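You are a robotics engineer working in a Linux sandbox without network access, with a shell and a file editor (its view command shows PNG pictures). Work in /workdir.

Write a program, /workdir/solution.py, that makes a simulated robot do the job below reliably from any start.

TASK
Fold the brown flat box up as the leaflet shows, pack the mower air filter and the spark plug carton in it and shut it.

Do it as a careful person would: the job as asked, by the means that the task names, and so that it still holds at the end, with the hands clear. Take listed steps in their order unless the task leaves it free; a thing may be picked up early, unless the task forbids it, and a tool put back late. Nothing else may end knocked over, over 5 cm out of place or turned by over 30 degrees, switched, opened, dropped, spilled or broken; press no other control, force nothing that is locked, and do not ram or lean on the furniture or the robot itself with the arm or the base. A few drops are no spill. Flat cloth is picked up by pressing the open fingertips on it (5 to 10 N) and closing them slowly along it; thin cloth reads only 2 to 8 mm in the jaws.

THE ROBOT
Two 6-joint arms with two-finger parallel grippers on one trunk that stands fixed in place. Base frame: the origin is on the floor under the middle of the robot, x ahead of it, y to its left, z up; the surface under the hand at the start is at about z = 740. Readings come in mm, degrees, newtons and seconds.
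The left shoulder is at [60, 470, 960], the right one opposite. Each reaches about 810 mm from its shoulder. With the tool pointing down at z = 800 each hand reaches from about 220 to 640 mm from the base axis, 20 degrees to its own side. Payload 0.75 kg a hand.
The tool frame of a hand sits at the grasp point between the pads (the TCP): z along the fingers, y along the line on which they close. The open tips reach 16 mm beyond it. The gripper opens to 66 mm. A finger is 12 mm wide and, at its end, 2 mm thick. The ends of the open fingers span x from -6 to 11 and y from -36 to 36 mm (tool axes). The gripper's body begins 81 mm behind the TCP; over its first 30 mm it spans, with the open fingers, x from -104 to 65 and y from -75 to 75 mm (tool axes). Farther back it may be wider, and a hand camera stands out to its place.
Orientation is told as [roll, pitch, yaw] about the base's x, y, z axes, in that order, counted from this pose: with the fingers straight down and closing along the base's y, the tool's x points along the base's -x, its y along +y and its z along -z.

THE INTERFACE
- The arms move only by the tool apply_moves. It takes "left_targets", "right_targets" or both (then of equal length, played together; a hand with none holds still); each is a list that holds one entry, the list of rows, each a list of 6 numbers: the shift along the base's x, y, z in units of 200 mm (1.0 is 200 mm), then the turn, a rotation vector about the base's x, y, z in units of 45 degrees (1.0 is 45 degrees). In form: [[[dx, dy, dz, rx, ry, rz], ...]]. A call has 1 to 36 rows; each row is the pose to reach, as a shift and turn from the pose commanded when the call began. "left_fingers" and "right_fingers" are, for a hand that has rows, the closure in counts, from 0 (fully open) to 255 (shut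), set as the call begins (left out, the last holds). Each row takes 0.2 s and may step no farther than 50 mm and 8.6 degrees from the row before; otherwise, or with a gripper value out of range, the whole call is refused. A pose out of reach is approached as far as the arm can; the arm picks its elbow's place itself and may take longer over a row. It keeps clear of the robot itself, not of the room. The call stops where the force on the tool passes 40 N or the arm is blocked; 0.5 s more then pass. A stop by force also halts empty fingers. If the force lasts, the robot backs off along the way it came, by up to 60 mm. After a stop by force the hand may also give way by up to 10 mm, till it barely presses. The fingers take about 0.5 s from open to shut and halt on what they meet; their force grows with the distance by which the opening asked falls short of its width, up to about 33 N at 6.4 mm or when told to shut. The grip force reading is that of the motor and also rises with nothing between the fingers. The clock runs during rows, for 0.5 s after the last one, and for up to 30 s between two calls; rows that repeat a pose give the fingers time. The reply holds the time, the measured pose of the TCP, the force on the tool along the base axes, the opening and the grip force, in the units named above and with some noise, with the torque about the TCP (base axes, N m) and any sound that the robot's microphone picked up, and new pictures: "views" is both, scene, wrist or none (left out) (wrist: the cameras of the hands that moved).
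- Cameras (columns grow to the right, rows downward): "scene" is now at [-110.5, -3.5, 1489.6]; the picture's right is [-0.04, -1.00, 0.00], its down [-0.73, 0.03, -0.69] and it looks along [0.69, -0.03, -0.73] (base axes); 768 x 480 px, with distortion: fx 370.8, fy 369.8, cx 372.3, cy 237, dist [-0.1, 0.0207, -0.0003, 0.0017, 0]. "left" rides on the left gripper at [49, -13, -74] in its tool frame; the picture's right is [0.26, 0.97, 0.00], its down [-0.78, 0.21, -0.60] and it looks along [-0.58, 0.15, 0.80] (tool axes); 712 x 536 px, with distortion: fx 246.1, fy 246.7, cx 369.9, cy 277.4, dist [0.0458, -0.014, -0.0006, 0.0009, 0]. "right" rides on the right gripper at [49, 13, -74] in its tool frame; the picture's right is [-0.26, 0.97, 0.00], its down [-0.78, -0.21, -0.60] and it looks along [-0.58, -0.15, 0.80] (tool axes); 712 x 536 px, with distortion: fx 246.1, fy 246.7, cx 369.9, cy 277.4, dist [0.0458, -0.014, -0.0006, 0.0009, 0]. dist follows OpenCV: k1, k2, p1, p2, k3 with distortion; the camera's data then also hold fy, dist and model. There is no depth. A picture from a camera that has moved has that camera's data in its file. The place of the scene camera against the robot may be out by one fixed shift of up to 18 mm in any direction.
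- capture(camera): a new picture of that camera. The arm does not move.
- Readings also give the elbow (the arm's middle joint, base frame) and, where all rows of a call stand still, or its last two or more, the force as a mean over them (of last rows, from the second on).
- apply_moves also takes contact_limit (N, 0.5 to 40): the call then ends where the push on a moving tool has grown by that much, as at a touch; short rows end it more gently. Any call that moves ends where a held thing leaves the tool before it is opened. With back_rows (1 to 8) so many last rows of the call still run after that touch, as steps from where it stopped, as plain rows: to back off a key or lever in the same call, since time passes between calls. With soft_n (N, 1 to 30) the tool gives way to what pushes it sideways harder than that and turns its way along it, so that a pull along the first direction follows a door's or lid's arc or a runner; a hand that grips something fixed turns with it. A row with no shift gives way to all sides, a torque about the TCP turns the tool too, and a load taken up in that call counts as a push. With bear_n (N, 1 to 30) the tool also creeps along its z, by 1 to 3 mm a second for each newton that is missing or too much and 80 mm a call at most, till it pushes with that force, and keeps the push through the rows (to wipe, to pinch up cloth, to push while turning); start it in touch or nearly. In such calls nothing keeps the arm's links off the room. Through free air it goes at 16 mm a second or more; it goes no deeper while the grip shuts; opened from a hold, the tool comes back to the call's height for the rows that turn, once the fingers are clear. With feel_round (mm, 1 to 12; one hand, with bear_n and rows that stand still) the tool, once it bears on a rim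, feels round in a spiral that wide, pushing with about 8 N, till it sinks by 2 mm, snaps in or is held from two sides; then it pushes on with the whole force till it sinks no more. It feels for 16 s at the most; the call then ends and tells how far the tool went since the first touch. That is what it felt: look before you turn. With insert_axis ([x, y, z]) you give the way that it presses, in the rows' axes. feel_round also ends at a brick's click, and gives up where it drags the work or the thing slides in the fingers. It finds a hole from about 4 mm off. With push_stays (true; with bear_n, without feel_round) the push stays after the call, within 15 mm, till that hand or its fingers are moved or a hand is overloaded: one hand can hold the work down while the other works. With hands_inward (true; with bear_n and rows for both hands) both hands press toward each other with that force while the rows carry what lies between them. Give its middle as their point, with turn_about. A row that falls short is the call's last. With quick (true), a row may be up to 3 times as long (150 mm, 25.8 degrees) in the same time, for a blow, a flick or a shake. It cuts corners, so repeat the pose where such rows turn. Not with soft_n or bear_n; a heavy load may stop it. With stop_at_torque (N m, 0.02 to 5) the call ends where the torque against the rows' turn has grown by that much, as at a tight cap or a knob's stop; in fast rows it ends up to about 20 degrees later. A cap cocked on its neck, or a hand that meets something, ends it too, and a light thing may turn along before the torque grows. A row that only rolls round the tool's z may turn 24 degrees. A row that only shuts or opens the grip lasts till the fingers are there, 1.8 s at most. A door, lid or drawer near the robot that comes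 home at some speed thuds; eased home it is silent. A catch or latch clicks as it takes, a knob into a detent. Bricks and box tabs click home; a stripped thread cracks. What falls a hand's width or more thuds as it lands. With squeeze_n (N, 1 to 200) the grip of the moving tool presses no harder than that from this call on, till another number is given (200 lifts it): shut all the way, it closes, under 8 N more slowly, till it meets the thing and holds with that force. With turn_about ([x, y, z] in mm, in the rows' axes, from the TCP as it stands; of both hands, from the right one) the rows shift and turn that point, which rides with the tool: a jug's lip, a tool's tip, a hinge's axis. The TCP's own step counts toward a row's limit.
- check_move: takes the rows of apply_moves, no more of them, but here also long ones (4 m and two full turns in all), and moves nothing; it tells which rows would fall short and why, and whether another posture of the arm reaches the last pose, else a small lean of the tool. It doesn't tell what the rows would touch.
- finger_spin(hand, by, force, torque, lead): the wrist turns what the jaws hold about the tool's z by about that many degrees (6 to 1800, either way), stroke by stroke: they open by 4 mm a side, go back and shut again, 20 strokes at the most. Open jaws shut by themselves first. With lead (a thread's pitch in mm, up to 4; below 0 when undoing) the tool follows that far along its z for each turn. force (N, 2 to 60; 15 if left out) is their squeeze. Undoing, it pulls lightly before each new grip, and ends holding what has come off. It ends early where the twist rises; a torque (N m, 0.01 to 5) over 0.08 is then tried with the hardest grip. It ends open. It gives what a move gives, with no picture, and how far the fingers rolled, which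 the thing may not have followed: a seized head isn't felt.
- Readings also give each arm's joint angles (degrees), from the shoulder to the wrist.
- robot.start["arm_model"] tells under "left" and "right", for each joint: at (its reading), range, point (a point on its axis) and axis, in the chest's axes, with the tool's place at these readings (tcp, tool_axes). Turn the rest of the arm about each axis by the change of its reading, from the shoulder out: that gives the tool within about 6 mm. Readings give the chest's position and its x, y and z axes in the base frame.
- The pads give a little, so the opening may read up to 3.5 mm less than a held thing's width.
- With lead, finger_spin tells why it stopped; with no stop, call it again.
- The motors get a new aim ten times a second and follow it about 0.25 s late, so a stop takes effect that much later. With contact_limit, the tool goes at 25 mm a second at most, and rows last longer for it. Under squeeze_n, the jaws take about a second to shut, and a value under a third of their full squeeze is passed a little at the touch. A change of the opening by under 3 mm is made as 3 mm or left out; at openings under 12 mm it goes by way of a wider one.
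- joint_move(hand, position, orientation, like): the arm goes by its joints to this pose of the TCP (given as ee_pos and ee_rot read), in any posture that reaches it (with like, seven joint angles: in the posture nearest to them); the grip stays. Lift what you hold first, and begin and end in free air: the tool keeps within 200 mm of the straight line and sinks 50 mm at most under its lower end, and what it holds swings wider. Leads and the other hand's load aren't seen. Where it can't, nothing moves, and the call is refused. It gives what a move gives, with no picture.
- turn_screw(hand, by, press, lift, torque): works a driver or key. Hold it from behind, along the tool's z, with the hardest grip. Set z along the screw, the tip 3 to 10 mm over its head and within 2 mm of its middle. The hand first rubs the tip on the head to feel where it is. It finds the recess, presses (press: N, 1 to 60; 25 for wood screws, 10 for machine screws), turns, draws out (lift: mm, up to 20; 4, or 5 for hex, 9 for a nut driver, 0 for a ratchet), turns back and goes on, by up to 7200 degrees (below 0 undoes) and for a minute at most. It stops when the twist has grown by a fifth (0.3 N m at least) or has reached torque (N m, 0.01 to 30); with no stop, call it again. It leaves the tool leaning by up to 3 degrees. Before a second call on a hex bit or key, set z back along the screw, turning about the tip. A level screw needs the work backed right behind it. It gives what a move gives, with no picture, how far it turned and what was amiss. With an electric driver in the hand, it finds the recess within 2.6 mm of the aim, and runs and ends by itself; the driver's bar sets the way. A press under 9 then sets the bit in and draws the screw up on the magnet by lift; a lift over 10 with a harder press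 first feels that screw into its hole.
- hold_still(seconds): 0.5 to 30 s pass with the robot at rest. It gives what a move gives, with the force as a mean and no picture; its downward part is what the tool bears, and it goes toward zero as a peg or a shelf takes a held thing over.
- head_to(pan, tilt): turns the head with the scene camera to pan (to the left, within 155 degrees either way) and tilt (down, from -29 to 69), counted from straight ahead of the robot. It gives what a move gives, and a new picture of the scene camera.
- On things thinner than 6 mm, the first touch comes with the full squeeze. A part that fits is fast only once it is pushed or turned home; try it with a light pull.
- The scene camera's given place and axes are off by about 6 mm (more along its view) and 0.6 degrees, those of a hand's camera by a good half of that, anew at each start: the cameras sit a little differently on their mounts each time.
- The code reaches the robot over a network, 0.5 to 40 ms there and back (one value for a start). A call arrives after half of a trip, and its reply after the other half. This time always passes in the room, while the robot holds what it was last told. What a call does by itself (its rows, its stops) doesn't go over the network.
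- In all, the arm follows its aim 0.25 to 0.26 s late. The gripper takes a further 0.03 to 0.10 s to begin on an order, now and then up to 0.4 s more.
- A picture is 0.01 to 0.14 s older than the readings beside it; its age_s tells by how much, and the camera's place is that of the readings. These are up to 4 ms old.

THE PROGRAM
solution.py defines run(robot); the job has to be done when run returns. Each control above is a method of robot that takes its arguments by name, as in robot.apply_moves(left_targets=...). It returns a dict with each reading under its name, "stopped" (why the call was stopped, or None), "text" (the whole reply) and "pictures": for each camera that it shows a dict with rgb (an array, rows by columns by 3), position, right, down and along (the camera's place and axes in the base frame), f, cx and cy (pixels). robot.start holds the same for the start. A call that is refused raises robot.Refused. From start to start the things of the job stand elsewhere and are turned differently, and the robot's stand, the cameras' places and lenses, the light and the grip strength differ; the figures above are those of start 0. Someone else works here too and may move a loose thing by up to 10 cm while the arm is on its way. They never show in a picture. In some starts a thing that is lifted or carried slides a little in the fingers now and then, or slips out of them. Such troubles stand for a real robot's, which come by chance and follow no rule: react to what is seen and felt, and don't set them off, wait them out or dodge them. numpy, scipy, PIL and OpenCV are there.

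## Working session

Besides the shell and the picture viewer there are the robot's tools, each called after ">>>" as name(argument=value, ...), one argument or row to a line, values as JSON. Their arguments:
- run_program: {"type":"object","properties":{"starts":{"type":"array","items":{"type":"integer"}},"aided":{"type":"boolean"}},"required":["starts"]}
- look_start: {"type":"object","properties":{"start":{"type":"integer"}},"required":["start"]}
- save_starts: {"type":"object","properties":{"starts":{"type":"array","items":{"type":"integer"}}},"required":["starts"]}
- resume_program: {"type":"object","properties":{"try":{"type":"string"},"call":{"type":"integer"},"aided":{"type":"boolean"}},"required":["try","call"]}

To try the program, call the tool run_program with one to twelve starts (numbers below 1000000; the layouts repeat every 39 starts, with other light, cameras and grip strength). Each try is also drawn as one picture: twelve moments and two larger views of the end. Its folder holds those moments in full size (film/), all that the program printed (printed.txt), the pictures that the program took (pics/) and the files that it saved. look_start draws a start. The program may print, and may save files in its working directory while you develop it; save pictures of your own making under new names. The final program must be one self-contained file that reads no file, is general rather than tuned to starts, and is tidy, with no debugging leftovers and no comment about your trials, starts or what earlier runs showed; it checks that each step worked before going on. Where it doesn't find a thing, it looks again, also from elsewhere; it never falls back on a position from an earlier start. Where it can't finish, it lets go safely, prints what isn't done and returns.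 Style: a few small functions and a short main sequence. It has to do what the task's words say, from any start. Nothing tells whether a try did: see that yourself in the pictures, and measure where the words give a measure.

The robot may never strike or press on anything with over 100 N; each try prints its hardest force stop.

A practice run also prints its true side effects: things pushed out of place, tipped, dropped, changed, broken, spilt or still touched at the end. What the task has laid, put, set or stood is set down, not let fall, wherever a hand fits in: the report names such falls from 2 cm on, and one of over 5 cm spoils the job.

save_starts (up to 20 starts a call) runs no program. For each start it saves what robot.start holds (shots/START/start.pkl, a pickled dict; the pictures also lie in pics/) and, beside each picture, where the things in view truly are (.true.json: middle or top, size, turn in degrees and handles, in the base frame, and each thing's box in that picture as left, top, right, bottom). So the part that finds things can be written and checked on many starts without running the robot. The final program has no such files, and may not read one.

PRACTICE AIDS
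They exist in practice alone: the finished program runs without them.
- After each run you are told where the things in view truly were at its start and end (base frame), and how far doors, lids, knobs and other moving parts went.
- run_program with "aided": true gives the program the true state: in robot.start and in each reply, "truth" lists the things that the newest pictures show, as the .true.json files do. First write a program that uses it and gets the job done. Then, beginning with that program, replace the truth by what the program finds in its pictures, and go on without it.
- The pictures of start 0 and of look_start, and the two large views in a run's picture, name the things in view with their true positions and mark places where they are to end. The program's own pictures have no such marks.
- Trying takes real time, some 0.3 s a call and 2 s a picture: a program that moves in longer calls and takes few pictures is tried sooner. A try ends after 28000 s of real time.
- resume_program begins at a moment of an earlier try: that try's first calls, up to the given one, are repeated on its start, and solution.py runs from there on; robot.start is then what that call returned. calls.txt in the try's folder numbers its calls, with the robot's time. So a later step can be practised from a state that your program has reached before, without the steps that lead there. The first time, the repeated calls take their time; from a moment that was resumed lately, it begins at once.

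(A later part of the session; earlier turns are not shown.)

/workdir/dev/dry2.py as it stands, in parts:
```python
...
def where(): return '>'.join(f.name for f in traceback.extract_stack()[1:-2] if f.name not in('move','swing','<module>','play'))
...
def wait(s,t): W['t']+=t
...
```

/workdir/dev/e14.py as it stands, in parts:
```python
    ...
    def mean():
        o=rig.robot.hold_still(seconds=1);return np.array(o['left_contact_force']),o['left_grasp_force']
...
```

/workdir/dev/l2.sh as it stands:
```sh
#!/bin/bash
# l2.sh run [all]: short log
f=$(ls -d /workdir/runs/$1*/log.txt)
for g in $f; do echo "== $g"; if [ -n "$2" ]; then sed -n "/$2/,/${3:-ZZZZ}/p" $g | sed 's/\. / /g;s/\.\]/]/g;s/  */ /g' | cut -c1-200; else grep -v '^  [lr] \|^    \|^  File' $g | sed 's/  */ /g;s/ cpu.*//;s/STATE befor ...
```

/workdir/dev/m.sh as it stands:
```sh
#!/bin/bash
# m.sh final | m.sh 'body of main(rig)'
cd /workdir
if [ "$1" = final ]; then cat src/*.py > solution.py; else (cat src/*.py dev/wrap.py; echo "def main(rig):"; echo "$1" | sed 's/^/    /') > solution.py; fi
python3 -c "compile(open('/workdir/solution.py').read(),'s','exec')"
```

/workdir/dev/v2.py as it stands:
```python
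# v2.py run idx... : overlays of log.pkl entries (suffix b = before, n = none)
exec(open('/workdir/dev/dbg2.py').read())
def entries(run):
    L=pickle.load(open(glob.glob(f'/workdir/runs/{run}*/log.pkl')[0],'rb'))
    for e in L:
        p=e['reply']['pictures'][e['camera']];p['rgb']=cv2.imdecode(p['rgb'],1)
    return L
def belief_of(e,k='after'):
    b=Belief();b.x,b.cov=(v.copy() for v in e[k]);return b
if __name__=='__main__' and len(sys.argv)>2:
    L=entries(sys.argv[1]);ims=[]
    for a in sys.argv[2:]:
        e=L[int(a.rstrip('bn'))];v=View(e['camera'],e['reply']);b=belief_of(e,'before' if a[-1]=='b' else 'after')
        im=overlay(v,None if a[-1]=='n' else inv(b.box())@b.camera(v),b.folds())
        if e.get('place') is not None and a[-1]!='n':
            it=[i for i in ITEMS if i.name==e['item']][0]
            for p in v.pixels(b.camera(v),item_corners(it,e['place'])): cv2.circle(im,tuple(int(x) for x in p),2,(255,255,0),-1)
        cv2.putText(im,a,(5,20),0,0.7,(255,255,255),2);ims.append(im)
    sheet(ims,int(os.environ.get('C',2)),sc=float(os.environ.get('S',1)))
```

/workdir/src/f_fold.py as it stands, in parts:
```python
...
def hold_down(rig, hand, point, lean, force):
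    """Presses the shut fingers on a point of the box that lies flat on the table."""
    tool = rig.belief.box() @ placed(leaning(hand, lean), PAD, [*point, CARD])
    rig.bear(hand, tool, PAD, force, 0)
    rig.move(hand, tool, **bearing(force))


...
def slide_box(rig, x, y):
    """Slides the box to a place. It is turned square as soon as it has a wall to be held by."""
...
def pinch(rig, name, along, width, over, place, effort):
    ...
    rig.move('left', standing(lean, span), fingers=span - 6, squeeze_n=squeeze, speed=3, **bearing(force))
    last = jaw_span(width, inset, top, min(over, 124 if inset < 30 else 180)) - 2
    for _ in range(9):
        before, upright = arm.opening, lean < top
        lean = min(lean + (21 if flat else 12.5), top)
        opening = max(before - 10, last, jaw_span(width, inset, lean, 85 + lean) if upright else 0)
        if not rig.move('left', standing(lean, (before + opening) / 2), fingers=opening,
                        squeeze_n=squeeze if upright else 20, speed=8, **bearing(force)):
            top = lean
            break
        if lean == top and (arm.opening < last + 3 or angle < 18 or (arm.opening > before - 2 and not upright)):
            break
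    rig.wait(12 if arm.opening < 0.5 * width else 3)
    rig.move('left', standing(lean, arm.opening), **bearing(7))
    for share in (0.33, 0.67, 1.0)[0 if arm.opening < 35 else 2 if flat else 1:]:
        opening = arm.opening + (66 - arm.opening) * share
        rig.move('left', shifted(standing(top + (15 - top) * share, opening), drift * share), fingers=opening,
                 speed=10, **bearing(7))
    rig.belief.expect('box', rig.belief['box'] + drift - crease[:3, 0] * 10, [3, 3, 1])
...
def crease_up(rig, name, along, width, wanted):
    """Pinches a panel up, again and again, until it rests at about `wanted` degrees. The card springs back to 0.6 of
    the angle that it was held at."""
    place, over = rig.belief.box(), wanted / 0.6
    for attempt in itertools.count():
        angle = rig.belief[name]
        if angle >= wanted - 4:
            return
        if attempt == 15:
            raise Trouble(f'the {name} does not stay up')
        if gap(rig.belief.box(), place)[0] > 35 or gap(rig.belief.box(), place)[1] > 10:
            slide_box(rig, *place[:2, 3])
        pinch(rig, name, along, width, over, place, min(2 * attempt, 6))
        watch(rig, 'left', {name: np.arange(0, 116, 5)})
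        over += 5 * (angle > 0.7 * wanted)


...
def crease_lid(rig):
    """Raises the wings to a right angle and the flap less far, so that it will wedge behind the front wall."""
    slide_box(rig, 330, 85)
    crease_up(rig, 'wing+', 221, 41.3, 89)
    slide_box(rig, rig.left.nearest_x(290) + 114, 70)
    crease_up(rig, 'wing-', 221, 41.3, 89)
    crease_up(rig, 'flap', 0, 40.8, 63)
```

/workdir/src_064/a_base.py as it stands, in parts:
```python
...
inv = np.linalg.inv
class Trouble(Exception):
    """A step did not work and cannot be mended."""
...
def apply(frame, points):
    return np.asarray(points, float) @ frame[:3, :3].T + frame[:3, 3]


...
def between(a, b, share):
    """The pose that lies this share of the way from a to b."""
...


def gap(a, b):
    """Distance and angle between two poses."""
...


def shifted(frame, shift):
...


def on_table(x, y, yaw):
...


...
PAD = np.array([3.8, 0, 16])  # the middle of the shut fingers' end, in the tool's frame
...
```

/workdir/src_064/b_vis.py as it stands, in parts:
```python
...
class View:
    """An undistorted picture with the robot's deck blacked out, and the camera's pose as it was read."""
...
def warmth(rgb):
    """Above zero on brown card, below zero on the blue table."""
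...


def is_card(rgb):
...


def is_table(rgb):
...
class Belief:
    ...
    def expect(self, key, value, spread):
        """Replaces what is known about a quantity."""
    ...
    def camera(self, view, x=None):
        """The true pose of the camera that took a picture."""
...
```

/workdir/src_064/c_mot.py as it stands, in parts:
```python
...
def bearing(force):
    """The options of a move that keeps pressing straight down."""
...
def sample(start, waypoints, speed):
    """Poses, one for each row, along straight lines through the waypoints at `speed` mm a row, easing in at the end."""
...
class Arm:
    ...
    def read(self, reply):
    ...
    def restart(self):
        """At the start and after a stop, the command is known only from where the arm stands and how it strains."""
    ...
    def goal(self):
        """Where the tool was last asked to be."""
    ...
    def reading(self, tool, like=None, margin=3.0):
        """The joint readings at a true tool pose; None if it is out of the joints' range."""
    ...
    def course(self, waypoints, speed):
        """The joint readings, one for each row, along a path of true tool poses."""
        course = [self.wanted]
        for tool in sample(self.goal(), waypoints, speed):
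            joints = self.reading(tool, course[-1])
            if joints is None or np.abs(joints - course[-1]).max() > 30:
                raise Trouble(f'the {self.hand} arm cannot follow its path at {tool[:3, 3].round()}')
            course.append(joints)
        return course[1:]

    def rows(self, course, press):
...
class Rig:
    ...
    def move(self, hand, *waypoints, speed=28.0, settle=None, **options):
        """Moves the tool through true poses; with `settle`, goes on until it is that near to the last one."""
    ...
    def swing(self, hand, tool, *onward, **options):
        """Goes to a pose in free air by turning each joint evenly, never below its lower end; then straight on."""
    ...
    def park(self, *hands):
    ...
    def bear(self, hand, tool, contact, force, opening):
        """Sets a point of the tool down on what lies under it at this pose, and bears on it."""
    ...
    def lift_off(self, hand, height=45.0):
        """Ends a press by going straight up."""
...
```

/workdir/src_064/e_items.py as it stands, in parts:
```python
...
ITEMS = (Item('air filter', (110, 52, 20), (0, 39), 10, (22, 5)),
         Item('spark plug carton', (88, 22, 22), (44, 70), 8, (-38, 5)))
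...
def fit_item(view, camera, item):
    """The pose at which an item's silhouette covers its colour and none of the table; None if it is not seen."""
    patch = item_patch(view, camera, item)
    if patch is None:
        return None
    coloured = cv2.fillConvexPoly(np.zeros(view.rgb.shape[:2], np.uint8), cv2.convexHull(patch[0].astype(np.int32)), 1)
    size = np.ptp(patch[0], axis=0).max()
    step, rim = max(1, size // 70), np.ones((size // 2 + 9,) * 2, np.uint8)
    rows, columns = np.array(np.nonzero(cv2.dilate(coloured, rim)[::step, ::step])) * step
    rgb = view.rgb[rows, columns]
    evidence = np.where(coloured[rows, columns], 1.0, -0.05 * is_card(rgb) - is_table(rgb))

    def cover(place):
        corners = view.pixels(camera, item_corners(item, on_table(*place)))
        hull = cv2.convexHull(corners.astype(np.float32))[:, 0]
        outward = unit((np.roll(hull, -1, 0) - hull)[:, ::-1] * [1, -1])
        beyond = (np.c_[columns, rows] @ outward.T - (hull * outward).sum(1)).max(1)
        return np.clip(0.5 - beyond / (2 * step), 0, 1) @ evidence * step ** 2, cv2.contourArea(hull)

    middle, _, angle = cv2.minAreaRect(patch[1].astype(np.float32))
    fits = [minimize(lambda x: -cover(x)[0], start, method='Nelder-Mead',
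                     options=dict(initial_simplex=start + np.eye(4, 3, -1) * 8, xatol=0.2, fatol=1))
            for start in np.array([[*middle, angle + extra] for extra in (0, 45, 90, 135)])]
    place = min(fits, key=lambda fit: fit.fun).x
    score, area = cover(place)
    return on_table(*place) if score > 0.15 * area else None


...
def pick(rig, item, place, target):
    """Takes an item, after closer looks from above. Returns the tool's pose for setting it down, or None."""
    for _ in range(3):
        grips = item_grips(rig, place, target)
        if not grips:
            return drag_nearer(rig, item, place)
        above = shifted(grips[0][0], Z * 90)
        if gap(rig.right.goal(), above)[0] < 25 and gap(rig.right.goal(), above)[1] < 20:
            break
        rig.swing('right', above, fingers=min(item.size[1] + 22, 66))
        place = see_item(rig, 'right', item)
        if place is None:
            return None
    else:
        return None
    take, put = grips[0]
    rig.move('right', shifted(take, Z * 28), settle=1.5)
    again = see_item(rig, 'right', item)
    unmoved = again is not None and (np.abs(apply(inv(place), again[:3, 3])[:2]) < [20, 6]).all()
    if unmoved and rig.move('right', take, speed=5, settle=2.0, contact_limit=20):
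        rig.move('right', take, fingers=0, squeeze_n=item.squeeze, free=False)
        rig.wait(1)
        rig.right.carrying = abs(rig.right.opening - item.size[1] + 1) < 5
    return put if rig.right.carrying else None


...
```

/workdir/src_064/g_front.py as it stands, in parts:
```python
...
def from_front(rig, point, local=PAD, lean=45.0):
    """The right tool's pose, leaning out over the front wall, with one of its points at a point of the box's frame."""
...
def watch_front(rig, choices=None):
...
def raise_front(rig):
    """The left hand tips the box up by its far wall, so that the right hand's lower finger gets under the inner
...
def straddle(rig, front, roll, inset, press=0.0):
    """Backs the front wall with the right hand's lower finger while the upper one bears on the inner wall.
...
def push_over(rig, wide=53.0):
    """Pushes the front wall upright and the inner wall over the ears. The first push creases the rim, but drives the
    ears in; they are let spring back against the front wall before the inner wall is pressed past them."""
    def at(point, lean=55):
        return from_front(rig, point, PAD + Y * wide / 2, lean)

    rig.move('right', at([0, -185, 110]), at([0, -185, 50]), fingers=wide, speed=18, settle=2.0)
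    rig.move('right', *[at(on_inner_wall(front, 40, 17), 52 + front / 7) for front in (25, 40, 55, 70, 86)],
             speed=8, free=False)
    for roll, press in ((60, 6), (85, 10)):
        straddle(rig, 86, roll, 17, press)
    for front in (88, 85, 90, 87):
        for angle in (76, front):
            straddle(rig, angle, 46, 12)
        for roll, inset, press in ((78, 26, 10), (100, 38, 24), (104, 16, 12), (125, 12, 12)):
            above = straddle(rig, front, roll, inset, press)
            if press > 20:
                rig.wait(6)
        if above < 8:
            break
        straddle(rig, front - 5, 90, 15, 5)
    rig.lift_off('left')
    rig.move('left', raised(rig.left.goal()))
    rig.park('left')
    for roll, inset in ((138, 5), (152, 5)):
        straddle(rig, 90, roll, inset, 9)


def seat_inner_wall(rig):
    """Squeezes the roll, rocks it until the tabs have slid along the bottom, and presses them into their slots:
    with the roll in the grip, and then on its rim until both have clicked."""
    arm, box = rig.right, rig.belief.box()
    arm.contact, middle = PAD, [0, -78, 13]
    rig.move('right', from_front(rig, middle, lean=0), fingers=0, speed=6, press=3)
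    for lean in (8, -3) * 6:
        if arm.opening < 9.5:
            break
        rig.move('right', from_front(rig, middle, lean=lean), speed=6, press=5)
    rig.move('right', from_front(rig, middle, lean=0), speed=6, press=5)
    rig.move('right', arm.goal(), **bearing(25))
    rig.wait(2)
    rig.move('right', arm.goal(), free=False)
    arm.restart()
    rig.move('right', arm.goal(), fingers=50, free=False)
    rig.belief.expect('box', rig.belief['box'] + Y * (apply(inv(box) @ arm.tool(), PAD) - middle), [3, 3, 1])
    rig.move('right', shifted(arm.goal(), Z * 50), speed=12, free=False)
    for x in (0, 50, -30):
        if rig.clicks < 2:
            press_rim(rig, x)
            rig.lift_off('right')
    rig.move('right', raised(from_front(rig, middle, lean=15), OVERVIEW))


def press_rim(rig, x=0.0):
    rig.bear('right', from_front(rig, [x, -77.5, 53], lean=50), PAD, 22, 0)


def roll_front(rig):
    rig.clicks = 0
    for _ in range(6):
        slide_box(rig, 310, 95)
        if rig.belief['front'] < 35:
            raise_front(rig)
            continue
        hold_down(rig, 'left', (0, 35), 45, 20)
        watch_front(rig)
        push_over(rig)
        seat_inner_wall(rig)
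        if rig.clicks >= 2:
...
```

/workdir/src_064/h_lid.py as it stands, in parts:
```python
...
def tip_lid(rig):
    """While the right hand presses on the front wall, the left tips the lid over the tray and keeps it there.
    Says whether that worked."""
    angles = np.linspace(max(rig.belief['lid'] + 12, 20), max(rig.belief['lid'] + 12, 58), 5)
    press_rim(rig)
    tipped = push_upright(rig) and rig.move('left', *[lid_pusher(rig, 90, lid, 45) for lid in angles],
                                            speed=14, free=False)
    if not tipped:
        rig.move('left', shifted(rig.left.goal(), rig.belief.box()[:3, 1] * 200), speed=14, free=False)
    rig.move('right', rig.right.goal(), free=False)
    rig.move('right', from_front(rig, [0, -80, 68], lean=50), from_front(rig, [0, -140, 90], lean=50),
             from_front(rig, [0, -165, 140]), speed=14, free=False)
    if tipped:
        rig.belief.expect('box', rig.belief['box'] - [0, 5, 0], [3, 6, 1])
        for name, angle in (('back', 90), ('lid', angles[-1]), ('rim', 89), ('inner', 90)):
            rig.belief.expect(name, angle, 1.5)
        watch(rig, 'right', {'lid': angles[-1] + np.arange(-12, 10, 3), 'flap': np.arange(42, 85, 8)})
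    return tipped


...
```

```bash
cd /workdir && for r in 065_start45 065_start54 065_start60 065_start70 065_start71 065_start73; do dev/l2.sh $r 'before push_over' 'LOOK' | grep -v '^STOP.*left the tool' | grep -v '^ l ' | awk '/seat_inner/{print p2; print p1; f=1} f{print} {p2=p1;p1=$0} /LOOK/{exit}' | cut -c1-130 | sed 's/STATE before//'; done
```

```text
 r [ 2 -84 23] [ 2 -46 23] e [ 2 -0 4] P 9 F [-1 -3 6] w 38.7 t 881 B[311, 93, 741]2 front=90.6 rim=86.3 front ear+=93.0 front ear
 r [ 0 -82 15] [ 0 -53 15] e [0 1 1] P 9 F [3 9 1] w 28.9 t 882 B[311, 96, 741]2 front=88.6 rim=96.4 inner=56.0 side+=90.0 front e
 seat_inner_wall call 435 clock 882.5 real 1221
 r [ 1 -79 15] [ 1 -71 15] e [1 3 2] P 3 F [ 5 12 1] w 8.2 g 33 t 884 B[311, 99, 742]2t1 front=90.0 rim=71.7 inner=108.5 back=-0.7
 r [ 1 -79 15] [ 1 -71 15] e [1 3 2] P 5 F [ 4 11 2] w 8.2 g 34 t 885 B[311, 98, 742]2t1
 r [ 1 -79 14] [ 1 -71 14] e [1 3 1] P 25 F [-1 2 31] w 8.2 g 33 t 887 B[311, 98, 742]2 rim=73.2 inner=107.0 back=-0.1
 r [ 1 -79 14] [ 1 -71 15] e [1 3 2] P 0 F [-4 -6 0] w 8.2 g 33 t 891 B[311, 99, 742]2 rim=75.3 inner=105.0
 r [ 1 -101 13] [ 1 -51 13] e [-0 -1 -1] P 0 F [2 3 0] w 49.9 t 892 B[311, 98, 742]2 inner=103.6
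 r [ -2 -108 53] [ -2 -58 53] e [ -3 -6 -12] P 0 F [-0 -0 -4] w 49.9 t 894 
 r [ -2 -82 75] e [-2 -4 -7] P 0 F [1 0 3] w 0.0 t 898 B[301, 101, 742]-1
 r [ -2 -77 58] e [-2 0 -1] P 0 F [-2 -1 -2] w 0.0 t 902 B[300, 106, 742]-1 rim=78.0 inner=101.0
 r [ -1 -76 53] e [-1 1 0] P 0 F [-3 -2 2] w 0.0 t 904 
 r [ -9 -89 28] e [ -9 -11 -25] P 22 F [1 1 2] w 0.0 t 906 
 r [ -4 -82 91] e [-4 -5 -7] P 0 F [-1 -1 -5] w 0.0 t 908 
 r [ 48 -76 89] e [-2 1 6] P 0 F [-1 -1 2] w 0.0 t 910 
 r [ 51 -77 60] e [1 0 1] P 0 F [1 2 2] w 0.0 t 912 
 r [ 50 -79 52] e [-0 -1 -1] P 0 F [-2 -2 2] w 0.0 t 914 
 r [ 43 -90 26] e [ -7 -12 -27] P 22 F [1 1 1] w 0.0 t 915 
 r [ 49 -81 90] e [-1 -3 -8] P 0 F [ 0 -1 -5] w 0.0 t 918 
 r [-29 -77 91] e [1 1 8] P 0 F [-1 -1 1] w 0.0 t 920 
 r [-29 -79 59] e [ 1 -1 -0] P 0 F [-3 -4 4] w 0.0 t 921 
 r [-29 -78 53] e [ 1 -0 0] P 0 F [-4 -4 3] w 0.0 t 922 
 r [-34 -89 31] e [ -4 -11 -21] P 22 F [-1 0 2] w 0.0 t 924 
 r [-29 -81 93] e [ 1 -4 -5] P 0 F [ 0 -1 -4] w 0.0 t 926 
 r [ 2 -75 177] e [2 3 7] P 0 F [-5 -9 -1] w 0.0 t 929 
 r [ -3 -171 152] e [-3 -0 2] P 0 F [ 5 6 -1] w 0.0 t 931 
LOOK [54, 55] ok 232/1 193/1 [296 107.3 -1.8] front=89 rim=86 inner=99 | TRUE B[300, 106, 742]-1 !!rim=78 !!front ear+=90 !!front 
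 r [ -2 -84 19] [ -2 -46 19] e [-2 -0 -0] P 9 F [-3 -5 5] w 38.7 t 840 inner=38.1
 r [ -1 -83 12] [ -1 -53 12] e [-1 1 -1] P 9 F [4 9 3] w 29.7 t 842 B[310, 91, 741]0 inner=53.2
 seat_inner_wall call 404 clock 842.5 real 1161
 r [ 0 -86 12] [ 0 -63 12] e [ 0 3 -1] P 3 F [ 5 12 -1] w 22.7 g 21 t 844 B[311, 88, 742]0 front=88.7 rim=96.1 inner=63.3 front ea
 r [ 1 -85 12] [ 1 -69 14] e [ 1 1 -0] P 5 F [3 5 4] w 16.7 g 20 t 846 B[312, 88, 742]0 rim=79.6 inner=88.0
 r [ 2 -86 15] [ 2 -70 14] e [ 2 -0 1] P 5 F [ -5 -11 4] w 16.9 g 21 t 847 B[313, 87, 741]0 front=89.5 rim=77.3 inner=90.6 side+=8
 r [ 3 -83 13] [ 3 -74 14] e [ 2 -0 1] P 5 F [3 6 3] w 9.5 g 23 t 849 B[313, 91, 748]0t5 rim=69.5 inner=109.0 back=-1.5
 r [ 2 -83 13] [ 2 -74 13] e [ 2 -1 -0] P 5 F [ -5 -11 3] w 8.6 g 21 t 851 B[314, 90, 741]-1 front=90.5 rim=77.0 inner=103.3 back=
 r [ 2 -82 13] [ 2 -74 13] e [ 2 -0 -0] P 5 F [5 7 4] w 8.6 g 21 t 852 B[314, 91, 742]-1 front=89.7 front ear+=89.6 front ear-=89.
HEARD click, click
 r [ 3 -81 12] [ 3 -72 12] e [ 3 1 -1] P 25 F [-3 -7 28] w 8.6 g 21 t 854 B[314, 92, 742]-1 rim=80.2 inner=100.2
 r [ 5 -78 12] [ 5 -70 12] e [ 4 4 -1] P 0 F [-2 -3 1] w 8.6 g 22 t 858 B[315, 95, 742]0
 r [ 4 -100 10] [ 4 -50 11] e [-0 -1 -2] P 0 F [1 4 1] w 49.9 t 860 inner=98.8
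 r [ 1 -107 51] [ 1 -57 51] e [ -3 -5 -11] P 0 F [-1 0 -3] w 49.9 t 862 
 r [ -2 -106 155] [ -2 -58 167] e [-2 -3 -9] P 0 F [ 6 10 0] w 49.9 t 864 
LOOK [52, 53] ok 267/2 175/6 [316.2 99 0.4] front=88 rim=84 inner=94 side+=92 side-=90 front ear-=90 | TRUE B[315, 95, 742]0 cpu 1
 r [ 1 -84 18] [ 1 -45 18] e [ 1 -0 -2] P 9 F [ 1 -1 5] w 38.6 t 888 inner=40.5
 r [ -0 -83 11] [ -0 -53 11] e [-0 1 -3] P 9 F [ 6 10 2] w 29.5 t 891 B[304, 98, 741]0 inner=54.6
 seat_inner_wall call 433 clock 890.8 real 1216
 r [ -1 -84 13] [ -1 -63 14] e [-1 4 1] P 3 F [ 6 11 -1] w 20.3 g 21 t 892 B[304, 97, 743]0t1 front=88.7 rim=86.5 inner=77.3 back=
 r [ -0 -83 11] [ -0 -71 12] e [-0 1 -2] P 5 F [ 4 7 -2] w 11.2 g 22 t 894 B[304, 98, 744]0t2 front=89.6 rim=70.1 inner=106.2 back
 r [ 1 -81 14] [ 1 -72 13] e [1 1 0] P 5 F [ -5 -11 3] w 9.7 g 18 t 896 B[307, 100, 743]0t1 inner=108.9 back=0.8 side+=88.3 side-=
 r [ 1 -82 10] [ 1 -74 12] e [ 1 -0 -2] P 5 F [5 8 1] w 8.5 g 16 t 898 B[306, 99, 751]0t7 rim=72.8 inner=107.4 back=-1.5
 r [ 1 -82 11] [ 1 -74 11] e [ 1 0 -2] P 5 F [ -5 -10 2] w 8.5 g 16 t 899 B[306, 99, 742]0 rim=74.1 inner=106.1 back=0.2
HEARD click, click
 r [ 2 -80 8] [ 2 -72 8] e [ 2 2 -5] P 25 F [-1 -4 32] w 8.3 g 26 t 901 B[306, 101, 742]0 rim=80.5 inner=100.0
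 r [ 2 -78 8] [ 2 -70 8] e [ 2 4 -5] P 0 F [ -5 -10 8] w 8.3 g 26 t 906 B[307, 102, 742]0
 r [ 1 -102 4] [ 1 -52 4] e [-1 -2 -4] P 0 F [-0 -3 2] w 50.0 t 906 inner=98.8
 r [ -2 -108 42] [ -2 -58 41] e [ -4 -7 -17] P 0 F [-1 -1 -2] w 50.0 t 909 
 r [ -6 -109 149] [ -6 -60 160] e [ -5 -6 -16] P 0 F [6 9 0] w 50.0 t 911 
LOOK [55, 56] ok 265/1 179/4 [311.6 98.6 -0.2] front=87 rim=84 inner=94 side+=92 front ear+=90 side-=87 front ear-=90 | TRUE B[307
 r [ 1 -85 19] [ 1 -46 19] e [ 1 -1 -1] P 9 F [-3 -7 6] w 38.8 t 829 inner=40.8
 r [ -1 -86 10] [ -1 -57 10] e [-1 -2 -3] P 9 F [3 6 2] w 29.5 t 832 B[307, 94, 741]0 inner=55.5
 seat_inner_wall call 397 clock 831.6 real 1179
 r [ -3 -89 10] [ -3 -68 10] e [-3 -0 -3] P 3 F [3 8 2] w 20.3 g 24 t 833 B[306, 91, 741]0 front=88.7 rim=85.0 inner=79.5 side+=89
 r [ -3 -87 9] [ -3 -78 10] e [-3 -4 -3] P 5 F [3 5 5] w 8.4 g 25 t 835 B[306, 93, 749]0t5 front=89.8 rim=73.8 inner=106.5 back=-1
 r [ -2 -87 9] [ -2 -79 9] e [-2 -4 -4] P 5 F [-5 -9 8] w 8.3 g 25 t 836 B[306, 93, 741]0 rim=76.7 inner=103.7 back=-0.0 lid=0.0
HEARD click, click
 r [ -2 -86 9] [ -2 -78 9] e [-2 -4 -4] P 25 F [ 0 -0 32] w 8.3 g 25 t 838 front=90.4 rim=79.8 inner=100.7
 r [ -2 -86 9] [ -2 -78 9] e [-2 -4 -4] P 0 F [-4 -8 6] w 8.3 g 25 t 842 
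 r [ -4 -110 7] [ -4 -60 5] e [-2 -3 -3] P 0 F [-2 -3 1] w 49.8 t 843 B[306, 93, 742]0 front=89.5 inner=99.3
 r [ -7 -108 45] [ -7 -58 42] e [ -4 -7 -16] P 0 F [-0 0 -4] w 49.8 t 845 
 r [ -4 -109 149] [ -4 -61 160] e [ -3 -7 -15] P 0 F [ 4 6 -1] w 49.8 t 848 
LOOK [46, 47] ok 233/6 146/14 [304.5 91.6 -0.4] front=88 rim=84 inner=94 side+=91 side-=89 front ear-=90 | TRUE B[306, 93, 742]0 c
 r [ -1 -86 19] [ -1 -48 18] e [-1 -2 -1] P 9 F [-4 -8 6] w 38.3 t 849 B[310, 95, 741]0 inner=41.2
 r [ -2 -84 10] [ -2 -53 10] e [-2 0 -3] P 9 F [-2 -5 -1] w 30.5 g 4 t 851 B[310, 96, 743]0t1 front=88.6 inner=56.2
 seat_inner_wall call 418 clock 851.2 real 1200
 r [ 1 -77 15] [ 0 -69 15] e [0 5 2] P 3 F [ 3 5 -3] w 8.4 g 30 t 853 B[312, 102, 747]0 front=89.9 rim=72.9 inner=107.3 back=-0.7 
 r [ 1 -78 13] [ 1 -70 14] e [1 4 1] P 5 F [ 1 3 -2] w 8.1 g 30 t 854 B[313, 101, 746]0 rim=73.6 inner=106.7
 r [ 1 -78 8] [ 1 -69 9] e [ 1 4 -4] P 25 F [ -9 -18 28] w 8.4 g 30 t 856 B[313, 102, 742]0 rim=75.4 inner=104.9 back=-0.1
HEARD click, click
 r [ 3 -73 8] [ 3 -65 9] e [ 3 8 -4] P 0 F [-3 -6 2] w 8.4 g 30 t 860 B[314, 106, 743]1t1 rim=80.2 inner=100.3 back=-1.2
 r [ 4 -94 7] [ 3 -44 9] e [ 0 -0 -0] P 0 F [-0 -0 -0] w 50.2 t 861 B[314, 106, 742]1 inner=98.8 back=-0.2
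 r [ 0 -111 44] [ -0 -60 45] e [ -3 -7 -14] P 0 F [-1 1 -4] w 50.2 t 863 
 r [ -2 -109 150] [ -2 -60 162] e [ -2 -6 -14] P 0 F [ 5 9 -1] w 50.2 t 866 
LOOK [50, 51] ok 263/0 174/3 [309.7 105.6 0.8] front=87 rim=84 inner=94 side+=90 front ear+=90 side-=91 front ear-=90 | TRUE B[314
 r [ -2 -89 14] [ -2 -50 14] e [-2 -4 -6] P 9 F [-3 -8 3] w 39.2 t 980 B[308, 87, 741]0 inner=44.2
 r [ -3 -89 4] [ -3 -59 3] e [ -3 -5 -10] P 9 F [5 9 0] w 29.9 t 982 B[307, 86, 741]0 inner=57.1
 seat_inner_wall call 483 clock 981.5 real 1366
 r [ 0 -87 6] [ 0 -78 6] e [ 0 -4 -7] P 3 F [ 6 10 -2] w 9.7 g 18 t 983 B[310, 87, 743]0t1 front=89.9 rim=69.5 inner=109.1 back=0.
 r [ -0 -88 4] [ -0 -79 5] e [-0 -5 -9] P 5 F [5 8 0] w 8.4 g 21 t 985 B[310, 86, 750]0t6 rim=73.1 inner=107.1 back=-1.4
 r [ -1 -87 8] [ -1 -79 7] e [-1 -5 -6] P 5 F [ -5 -10 2] w 8.4 g 21 t 986 B[310, 87, 744]0t1 rim=73.7 inner=106.5 back=0.4 lid=0.
 r [ -0 -86 3] [ -0 -77 2] e [ -0 -3 -10] P 25 F [-3 -6 34] w 8.4 g 21 t 988 B[310, 88, 742]0 rim=79.6 inner=100.8 lid=0.0
 r [ 1 -82 3] [ 1 -74 3] e [ 1 0 -10] P 0 F [-2 -7 2] w 8.4 g 21 t 993 B[311, 92, 742]0
 r [ 1 -103 3] [ 1 -53 3] e [ 0 -1 0] P 0 F [-1 -2 4] w 50.2 t 994 B[311, 104, 741]0 inner=99.1
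 r [ -1 -110 38] [ -1 -60 36] e [ -2 -7 -16] P 0 F [ 1 3 -3] w 49.9 t 996 B[310, 101, 742]0
HEARD click, click
 r [ -1 -89 67] [ -1 -84 73] e [ -1 -9 -13] P 0 F [ 0 -0 1] w 8.1 g 23 t 1000 B[328, 94, 789]-8t21 rim=78.5 inner=100.4 back=-3.1 
 r [ -1 -78 58] e [-1 -1 -1] P 0 F [ 4 4 -3] w 0.0 t 1003 B[326, 122, 742]-3 back=-0.3 lid=0.2
 r [ -2 -79 50] e [-2 -1 -3] P 0 F [-4 -5 3] w 0.0 t 1004 
 r [ -7 -88 29] e [ -7 -10 -24] P 22 F [1 1 2] w 0.0 t 1006 
 r [ -3 -80 92] e [-3 -3 -5] P 0 F [ 2 -0 -3] w 0.0 t 1008 
 r [ 3 -80 179] e [ 3 -2 9] P 0 F [-4 -7 -2] w 0.0 t 1011 
LOOK [60, 61] ok 232/35 272/3 [326.9 122.6 -3.5] front=89 rim=84 inner=94 side+=90 front ear+=90 side-=89 front ear-=90 | TRUE B[3
```

```bash
cd /workdir && for r in runs/06[1-5]*/log.txt; do echo $r $(grep -B1 -A1 '^HEARD' $r | sed 's/\. / /g;s/\.\]/]/g;s/  */ /g' | sed 's/ e \[[^]]*\]//;s/ F \[[^]]*\]//;s/ B\[.*\]-*[0-9t]*//' | cut -c1-80 | tr '\n' '|'); done; dev/l2.sh 065_start45 'call 504' 'LOOK' | cut -c1-150
```

```text
runs/061_start19/log.txt r [ 1 -86 35] [ 1 -57 82] P 0 w 55.9 t 963 |HEARD click, click| r [ -5 -95 17] [ -4 -66 41] P 10 w 37.9 t 965|
runs/062_start29/log.txt
runs/062_start3/log.txt r [ 3 -76 56] P 0 w 0.0 t 874 |HEARD click, click| r [ 4 -77 52] P 22 w 0.0 t 875 rim=81.4 inner=97.6 back=-1.6|
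runs/063_start3/log.txt
runs/064_start46/log.txt r [ -0 -85 11] [ -0 -77 11] P 5 w 8.5 g 20 t 866 front=89.8|HEARD click, click| r [ 1 -84 5] [ 1 -75 5] P 25 w 8.6 g 22 t 867 rim=80.3 inner=100.2|
runs/064_start50/log.txt r [ -5 -87 5] [ -5 -79 5] P 5 w 8.4 g 22 t 1064 |HEARD click, click| r [ -4 -86 3] [ -4 -78 3] P 25 w 8.6 g 22 t 1065 rim=80.0 inner=100.5|
runs/064_start68/log.txt r [ 2 -84 11] [ 2 -75 11] P 5 w 8.6 g 15 t 984 rim=73.8 inner=106.4 back=0.2|HEARD click, click| r [ 3 -82 2] [ 3 -74 2] P 25 w 8.2 g 25 t 985 rim=81.1 inner=99.4|
runs/064_start75/log.txt r [ -1 -84 7] [ -1 -75 6] P 5 w 8.4 g 16 t 805 rim=72.8 inner=107.4 back=-0.0|HEARD click, click| r [ 0 -83 4] [ 0 -74 4] P 25 w 8.7 g 16 t 807 rim=80.3 inner=100.2|
runs/065_start44/log.txt
runs/065_start45/log.txt r [ -5 -90 21] [ -5 -69 39] P 24 w 27.0 g 7 t 995 rim=79.5 inner=99.5|HEARD click, click| r [ -3 -95 21] [ -3 -55 31] P 12 w 41.1 t 1004 rim=80.5 inner=98.5|
runs/065_start54/log.txt r [ 2 -82 13] [ 2 -74 13] P 5 w 8.6 g 21 t 852 front=89.7 front ear+=89.6 front|HEARD click, click| r [ 3 -81 12] [ 3 -72 12] P 25 w 8.6 g 21 t 854 rim=80.2 inner=100.2|
runs/065_start60/log.txt r [ 1 -82 11] [ 1 -74 11] P 5 w 8.5 g 16 t 899 rim=74.1 inner=106.1 back=0.2|HEARD click, click| r [ 2 -80 8] [ 2 -72 8] P 25 w 8.3 g 26 t 901 rim=80.5 inner=100.0|
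runs/065_start69/log.txt
runs/065_start70/log.txt r [ -2 -87 9] [ -2 -79 9] P 5 w 8.3 g 25 t 836 rim=76.7 inner=103.7 back=-0.0 l|HEARD click, click| r [ -2 -86 9] [ -2 -78 9] P 25 w 8.3 g 25 t 838 front=90.4 rim=79.8 inner=100.7|
runs/065_start71/log.txt r [ 1 -78 8] [ 1 -69 9] P 25 w 8.4 g 30 t 856 rim=75.4 inner=104.9 back=-0.1|HEARD click, click| r [ 3 -73 8] [ 3 -65 9] P 0 w 8.4 g 30 t 860 rim=80.2 inner=100.3 back=-1.2|
runs/065_start73/log.txt r [ -1 -110 38] [ -1 -60 36] P 0 w 49.9 t 996|HEARD click, click| r [ -1 -89 67] [ -1 -84 73] P 0 w 8.1 g 23 t 1000 rim=78.5 inner=100.4 back=-3.|
== /workdir/runs/065_start45/log.txt
STATE before seat_inner_wall call 504 clock 1018.0 real 1391
 r [ -1 -84 4] [ -1 -76 4] e [-1 -2 -9] P 3 F [ 6 10 0] w 8.1 g 33 t 1019 B[311, 94, 742]1 inner=99.7
 r [ -2 -85 4] [ -2 -77 4] e [-2 -3 -9] P 5 F [ 5 10 -1] w 8.1 g 33 t 1020 B[311, 93, 742]1
 r [ 0 -83 3] [ 0 -75 3] e [ 0 -1 -10] P 25 F [ -7 -11 31] w 8.2 g 33 t 1022 B[311, 95, 742]1
 r [ 1 -81 4] [ 1 -73 4] e [ 1 1 -9] P 0 F [-2 -4 0] w 8.2 g 33 t 1026 B[313, 97, 742]1
 r [ 2 -102 3] [ 1 -52 4] e [ 0 0 -1] P 0 F [3 5 0] w 49.9 t 1028 inner=98.5
 r [ 1 -106 46] [ 0 -56 46] e [-1 -3 -8] P 0 F [ 0 3 -3] w 49.9 t 1030 
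 r [ -0 -106 155] [ -0 -58 168] e [ 0 -4 -8] P 0 F [6 9 1] w 49.9 t 1032 
LOOK [60, 61] ok 290/4 160/8 [311.1 99.9 0.5] rim=84 inner=94 side+=90 front ear+=90 side-=86 front ear-=90 | TRUE B[313, 97, 742]1 cpu 1.0
```

```bash
cd /workdir && cat dev/dry2.py
```

```text
# kinematic dry run of src/*.py on all layouts (no pictures)
import sys,os,pickle,json,glob,traceback
exec(''.join(open(f).read() for f in sorted(glob.glob('/workdir/src/*.py'))))
np.set_printoptions(precision=0,suppress=True,linewidth=200)
W={};OUT=[]
class Fake:
    class Refused(Exception): pass
    def __init__(s,n): s.start=pickle.load(open(f'/workdir/shots/{n}/start.pkl','rb'))
def blk(*r): return np.stack(np.meshgrid(*[np.linspace(a,b,int(abs(b-a)/7)+2) for a,b in r]),-1).reshape(-1,3)
BODY=np.vstack([blk((-28,28),(-75,75),(-81,-111)),blk((30,65),(-26,26),(-70,-100)),blk((-104,-40),(-23,23),(-95,-160)),blk((-30,30),(-30,30),(-111,-200))])
def hand_points(w): return np.vstack([BODY,[(x,s*(w/2+t*min(1+.42*d,22)),16-d) for d in range(0,98,6) for s in(1,-1) for t in(0,1) for x in(-1.2-.18*d,4,8.85+.2*d+(15 if d>65 else 0))]])
def where(): return '>'.join(f.name for f in traceback.extract_stack()[1:-2] if f.name not in('move','swing','<module>','play'))
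def play(self,hand,course,fingers=None,free=True,press=0,**o):
    a=self.arms[hand];a.wanted=a.joints=course[-1];W['t']+=0.2*len(course)+0.7
    P=np.array([apply(forward(hand,q+self.belief[hand+' joints']),np.vstack([HAND_CORNERS,PAD])) for q in course])
    m=min(apply(forward(hand,q),HAND_CORNERS)[:,0].min() for q in course)
    if m<186: OUT.append(f'trunk {m:.0f} {where()}')
    if P[:,:-1,2].min()<TABLE+12: OUT.append(f'low {P[:,:-1,2].min()-TABLE:.0f} {where()}')
    o2=self.arms['left' if hand=='right' else 'right'];Q=apply(o2.goal(),hand_points(o2.opening))
    if np.linalg.norm(a.goal()[:3,3]-o2.goal()[:3,3])<400:
        from scipy.spatial import cKDTree
        d=cKDTree(Q).query(np.vstack([apply(forward(hand,q+self.belief[hand+' joints']),hand_points(a.opening if fingers is None else fingers)) for q in course[::2]+course[-1:]]))[0].min()
        if d<float(os.environ.get('H',12)): OUT.append(f'hands {d:.0f} {where()}')
    if 'carry' not in where() and 'survey' not in where():
        H=np.vstack([apply(forward(hand,q+self.belief[hand+' joints']),hand_points(a.opening if fingers is None else fingers)) for q in course])
        H=H[H[:,2]<TABLE+50]
        for it in ITEMS:
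            if len(H) and 'shut_lid' not in where():
                d=np.linalg.norm(np.maximum(np.abs(apply(inv(W[it.name]),H)-[0,0,it.size[2]/2])-np.array(it.size)/2,0),axis=1).min()
                if d<15: OUT.append(f'item {it.name[0]} {d:.0f} {where()}')
    if fingers is not None: a.opening=fingers or W.get('w',2)
    if press==22: self.clicks=2
    return True
Rig.play=play;Rig.view=lambda s,c:type('V',(),dict(name=c))();Belief.camera=lambda *a:None
def wait(s,t): W['t']+=t
Rig.wait=wait
def watch(rig,hand=None,choices=None):
    B=apply(rig.belief.box(),folded(EDGE_OWNER,EDGE_POINT,rig.belief.folds()))
    for it in ITEMS:
        d=np.linalg.norm(np.maximum(np.abs(apply(inv(W[it.name]),B)-[0,0,it.size[2]/2])-np.array(it.size)/2,0),axis=1).min()
        if d<25 and 'pack' not in where() and 'shut' not in where(): OUT.append(f'box-item {it.name[0]} {d:.0f} {where()}')
    for c in choices or {}:
        v=rig.belief[c]
        if c[:4] in('side','wing') or (c=='flap' and len(choices)==1): rig.belief.expect(c,min(v*2.2+10,90 if c!='flap' else 62),1)
        if c=='front': rig.belief.expect(c,38,1)
        if c=='inner': rig.belief.expect(c,98,1)
        if c=='back' and v<30: rig.belief.expect(c,41,1)
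    if choices and len(choices)==1 and list(choices)[0][:4] in ('side','wing','flap'): rig.belief.expect('box',W['before'],1)
_p=pinch
def pinch(rig,name,along,width,wanted,place,e):
    W['before']=np.r_[(place[:3,3]-(place@crease_frame(name))[:3,0]*14)[:2],rig.belief['box'][2]];_p(rig,name,along,width,wanted,place,e)
def fit_item(v,c,item): return W[item.name]
_c,_d=carry,drag_nearer
def drag_nearer(rig,item,place):
    _d(rig,item,place);W['dragged']=1;d=np.array([420,-230,TABLE])-place[:3,3];W[item.name]=shifted(place,d*130/max(130,np.linalg.norm(d)));OUT.append('drag')
def carry(rig,item,place,target):
    W['w']=item.size[1]-1;W['dragged']=0;_c(rig,item,place,target);W['w']=2
    if not W['dragged']: W[item.name]=target;OUT.append(item.name[0]+str(target[:2,3]))
for n in map(int,sys.argv[1:] or range(39)):
    T={t['name']:t for t in json.load(open(f'/workdir/shots/{n}/pics/000_scene.true.json'))['things']}
    rig=Rig(Fake(n));W['t']=0;W['w']=2;OUT.clear();b=T['brown flat box'];rig.belief.expect('box',[*b['centre'][:2],b['yaw']],1)
    rng=np.random.default_rng(n+int(os.environ.get('R',0)))
    for h in SIDE: rig.belief.expect(h+' joints',rng.normal(size=6)*[1,1,1,2.5,2.5,2.5],1e-3)
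    for it,k in zip(ITEMS,('mower air filter','spark plug carton')): W[it.name]=on_table(*T[k]['centre'][:2],T[k]['yaw'])
    try:
        rig.park(*SIDE)
        for h in SIDE:
            for ang in ((10, 0, 20), (45, 25, -50), (20, -25, 70), (35, 0, 0), (0, 15, -20)): rig.swing(h,survey_pose(rig,h,*ang))
            rig.park(h)
        for st in STEPS[1:]: st(rig)
    except Trouble as e: OUT.append('TROUBLE '+str(e)+' '+'>'.join(f.name for f in traceback.extract_tb(e.__traceback__)[1:-2]))
    O=[o for o in dict.fromkeys(OUT) if os.environ.get('V') or o[1]!='[']
    if O: print(n,round(W['t']),'; '.join(O))
```

```bash
cd /workdir && cp -r src src_065
cat > dev/t4.py <<'E'
# t4.py runs... : replays item fits offline
exec(open('/workdir/dev/v2.py').read().split("if __name__")[0])
errs=[]
for r in sys.argv[1:]:
  for d in sorted(glob.glob(f'/workdir/runs/{r}*/log.pkl')):
    name=d.split('/')[3];L=pickle.load(open(d,'rb'));n=0
    for i,e in enumerate(L):
        if 'item' not in e: continue
        n+=1
        if n>int(os.environ.get('N',22)): break
        p=e['reply']['pictures'][e['camera']];p['rgb']=cv2.imdecode(p['rgb'],1)
        v=View(e['camera'],e['reply']);b=belief_of(e);it=[k for k in ITEMS if k.name==e['item']][0]
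        t=[t for t in e['reply'].get('truth') or [] if t['name'].endswith(it.name)]
        if not t: continue
        T=on_table(*t[0]['centre'][:2],t[0]['yaw'])
        def err(P):
            if P is None: return None
            D=inv(T)@P;return np.r_[D[:2,3],(np.degrees(np.arctan2(D[1,0],D[0,0]))+90)%180-90]
        new,old=err(fit_item(v,b.camera(v),it)),err(e['place'])
        if new is not None and old is not None: errs.append([np.abs(old),np.abs(new)])
        if new is None or old is None or np.abs(new-old).max()>3 or np.abs(new).max()>10: print(name,i,e['camera'],it.name,old,new)
print(len(errs),np.mean(errs,0))
E
python3 - <<'E'
import re
p='/workdir/src/e_items.py';s=open(p).read()
s=s.replace("""    evidence = np.where(coloured[rows, columns], 1.0, -0.05 * is_card(rgb) - is_table(rgb))
""","""    blue = np.clip(warmth(rgb) / np.median([*warmth(rgb)[is_table(rgb)], -0.1]), 0, 1)  # glare is paler than the table
    evidence = np.where(coloured[rows, columns], 1.0, -0.05 * is_card(rgb) - is_table(rgb) * blue ** 3)
""")
open(p,'w').write(s)
E
time python3 dev/t4.py 065_ 064_
```

```text
065_start44 5 scene spark plug carton [-2.1 -0.1 -1.2] [ 2.8 -0.4 -1. ]
065_start44 7 right spark plug carton [13.  -0.1  0.1] [12.8 -0.   0.1]
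065_start45 10 right spark plug carton [17.2  2.4 -1. ] [17.2  2.4 -0.9]
065_start60 0 scene air filter None None
065_start69 7 right spark plug carton [22.8 -4.2  0.8] [ 0.5 -4.3  0.5]
065_start69 9 right spark plug carton [22.9 -4.4  0.6] [ 0.5 -4.5  0.4]
065_start69 12 right spark plug carton [23.  -4.4  0.7] [ 0.9 -4.5  0.4]
065_start69 14 right spark plug carton [23.1 -4.4  0.7] [ 0.6 -4.5  0.4]
065_start69 17 right spark plug carton [22.9 -4.5  0.5] [ 0.6 -4.6  0.4]
065_start69 19 right spark plug carton [22.9 -4.4  0.8] [ 0.8 -4.5  0.6]
065_start71 1 scene spark plug carton [16.1  1.4  1.7] [15.6  1.5  2.2]
065_start71 3 right spark plug carton [19.6  0.2 -0.3] [19.6  0.2 -0.2]
064_start46 95 scene spark plug carton [ 3.5 13.4  1.6] [ 3.5 13.4  1.6]
064_start46 97 scene spark plug carton [ 3.5 13.4  1.5] [ 3.5 13.4  1.5]
064_start68 7 right spark plug carton [13.   0.4  0.4] [13.1  0.4  0.6]
064_start68 115 scene spark plug carton [  5.4 -10.6   6.3] [  5.4 -10.6   6.3]
064_start68 117 scene spark plug carton [  5.4 -10.6   6.1] [  5.4 -10.6   6.1]
064_start75 89 right air filter None None
199 [[3.2 3.2 1. ]
 [2.6 3.3 1.1]]
real	0m38.610s
user	1m1.611s
sys	0m0.887s
```

```bash
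cd /workdir && python3 - <<'E'
def sub(p,a,b):
    p='/workdir/src/'+p+'.py';s=open(p).read();assert s.count(a)==1,(p,a,s.count(a));open(p,'w').write(s.replace(a,b))
sub('e_items',"""        above = shifted(grips[0][0], Z * 90)
        if gap(rig.right.goal(), above)[0] < 25 and gap(rig.right.goal(), above)[1] < 20:
            break
        rig.swing('right', above, fingers=min(item.size[1] + 22, 66))
""","""        below = [pair for pair in grips if np.less(gap(rig.right.goal(), shifted(pair[0], Z * 90)), (25, 20)).all()]
        if below:
            break
        rig.swing('right', shifted(grips[0][0], Z * 90), fingers=min(item.size[1] + 22, 66))
""")
sub('e_items',"    take, put = grips[0]\n","    take, put = below[0]\n")
sub('e_items',"[:2]) < [20, 6]).all()","[:2]) < [25, 6]).all()")
sub('c_mot','''        """The joint readings, one for each row, along a path of true tool poses."""
        course = [self.wanted]
        for tool in sample(self.goal(), waypoints, speed):
            joints = self.reading(tool, course[-1])
            if joints is None or np.abs(joints - course[-1]).max() > 30:
                raise Trouble(f'the {self.hand} arm cannot follow its path at {tool[:3, 3].round()}')
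            course.append(joints)
        return course[1:]
''','''        """The joint readings, one for each row, along a path of true tool poses; with more rows where a nearly
        straight wrist has to roll far."""
        course, last, ahead = [self.wanted], self.goal(), sample(self.goal(), waypoints, speed)
        while ahead:
            joints = self.reading(ahead[0], course[-1])
            if joints is not None and np.abs(joints - course[-1]).max() < 18:
                course.append(joints)
                last = ahead.pop(0)
            elif joints is not None and max(gap(last, ahead[0])) > 0.1:
                ahead.insert(0, between(last, ahead[0], 0.5))
            else:
                raise Trouble(f'the {self.hand} arm cannot follow its path at {last[:3, 3].round()}')
        return course[1:]
''')
sub('f_fold',"""            top = lean
            break
        if lean == top and""","""            force = max(force - 4, 15)
        elif lean == top and""")
sub('f_fold',"""        if angle >= wanted - 4:
            return
        if attempt == 15:
""","""        if angle >= wanted - 4 - attempt // 6:
            return
        if attempt == 20:
""")
sub('f_fold',"    slide_box(rig, 330, 85)\n","    slide_box(rig, 330, 0)\n")
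sub('g_front',"""    for roll, inset in ((138, 5), (152, 5)):
        straddle(rig, 90, roll, inset, 9)
""","""    for roll in (138, 152):
        if straddle(rig, 90, roll, 5, 3) > 4:
            straddle(rig, 90, roll, 5, 10)
""")
s=open('/workdir/src/g_front.py').read()
a=s.index('def seat_inner_wall')
s=s[:a]+'''def seat_inner_wall(rig):
    """Squeezes the roll, rocks it until the tabs have slid along the bottom, and presses them into their slots."""
    arm, box = rig.right, rig.belief.box()
    arm.contact, middle = PAD, [0, -78, 15]
    rig.move('right', from_front(rig, middle, lean=0), fingers=0, speed=6, press=3)
    for lean in (8, -3) * 6:
        if arm.opening < 9.5:
            break
        rig.move('right', from_front(rig, middle, lean=lean), speed=6, press=4)
    rig.move('right', from_front(rig, middle, lean=0), speed=6, press=4)
    rig.move('right', arm.goal(), **bearing(25))
    rig.wait(2)
    rig.move('right', arm.goal(), free=False)
    arm.restart()
    rig.move('right', arm.goal(), fingers=40, free=False)
    rig.belief.expect('box', rig.belief['box'] + Y * (apply(inv(box) @ arm.tool(), PAD) - middle), [3, 3, 1])
    rig.lift_off('right', 100)


def press_rim(rig, x=0.0):
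    """Presses on the rolled wall with the flank of the shut fingers; their tips would dig into the card."""
    rig.bear('right', from_front(rig, [x, -66, 51], lean=50), PAD, 22, 0)


def roll_front(rig):
    rig.clicks = 0
    for attempt in range(9):
        slide_box(rig, 310, 95)
        if rig.belief['front'] < 35:
            raise_front(rig)
            continue
        if rig.belief['inner'] < 75:
            hold_down(rig, 'left', (0, 35), 45, 20)
            watch_front(rig)
            push_over(rig)
            seat_inner_wall(rig)
        else:
            press_rim(rig, (45, -30, 0)[attempt % 3])
            rig.lift_off('right')
        for name, angle in (('front', 89), ('rim', 82), ('inner', 97), ('front ear+', 90), ('front ear-', 90)):
            rig.belief.expect(name, angle, 1.5)
        if rig.clicks >= 2:
            watch_front(rig, {name: (84, 89) for name in ('side+', 'side-')})
            return rig.park('right')
        watch_front(rig, {'front': (45, 55, 70, 89), 'rim': (30, 55, 80), 'inner': (10, 45, 99)})
        rig.park('right')
    raise Trouble("the inner wall's tabs do not click home")
'''
open('/workdir/src/g_front.py','w').write(s)
sub('h_lid',"""    rig.move('right', from_front(rig, [0, -80, 68], lean=50), from_front(rig, [0, -140, 90], lean=50),
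""","""    rig.move('right', from_front(rig, [0, -76, 68], lean=50), from_front(rig, [0, -140, 90], lean=50),
""")
E
sed -i 's/    if press==22: self.clicks=2/    if press==22 or (press==25 and hand=="right"): self.clicks=2/' dev/dry2.py
(python3 dev/dry2.py $(seq 0 19) > tmp/d1.txt &  python3 dev/dry2.py $(seq 20 38) > tmp/d2.txt; wait); cat tmp/d1.txt tmp/d2.txt | cut -c1-260
```

```text
3 1227 drag
6 1250 drag
12 1225 drag
16 1224 drag
18 1226 drag
19 1254 drag
```

```bash
cd /workdir && dev/m.sh 'steps(rig,survey)'
```

```text
(no output)
```

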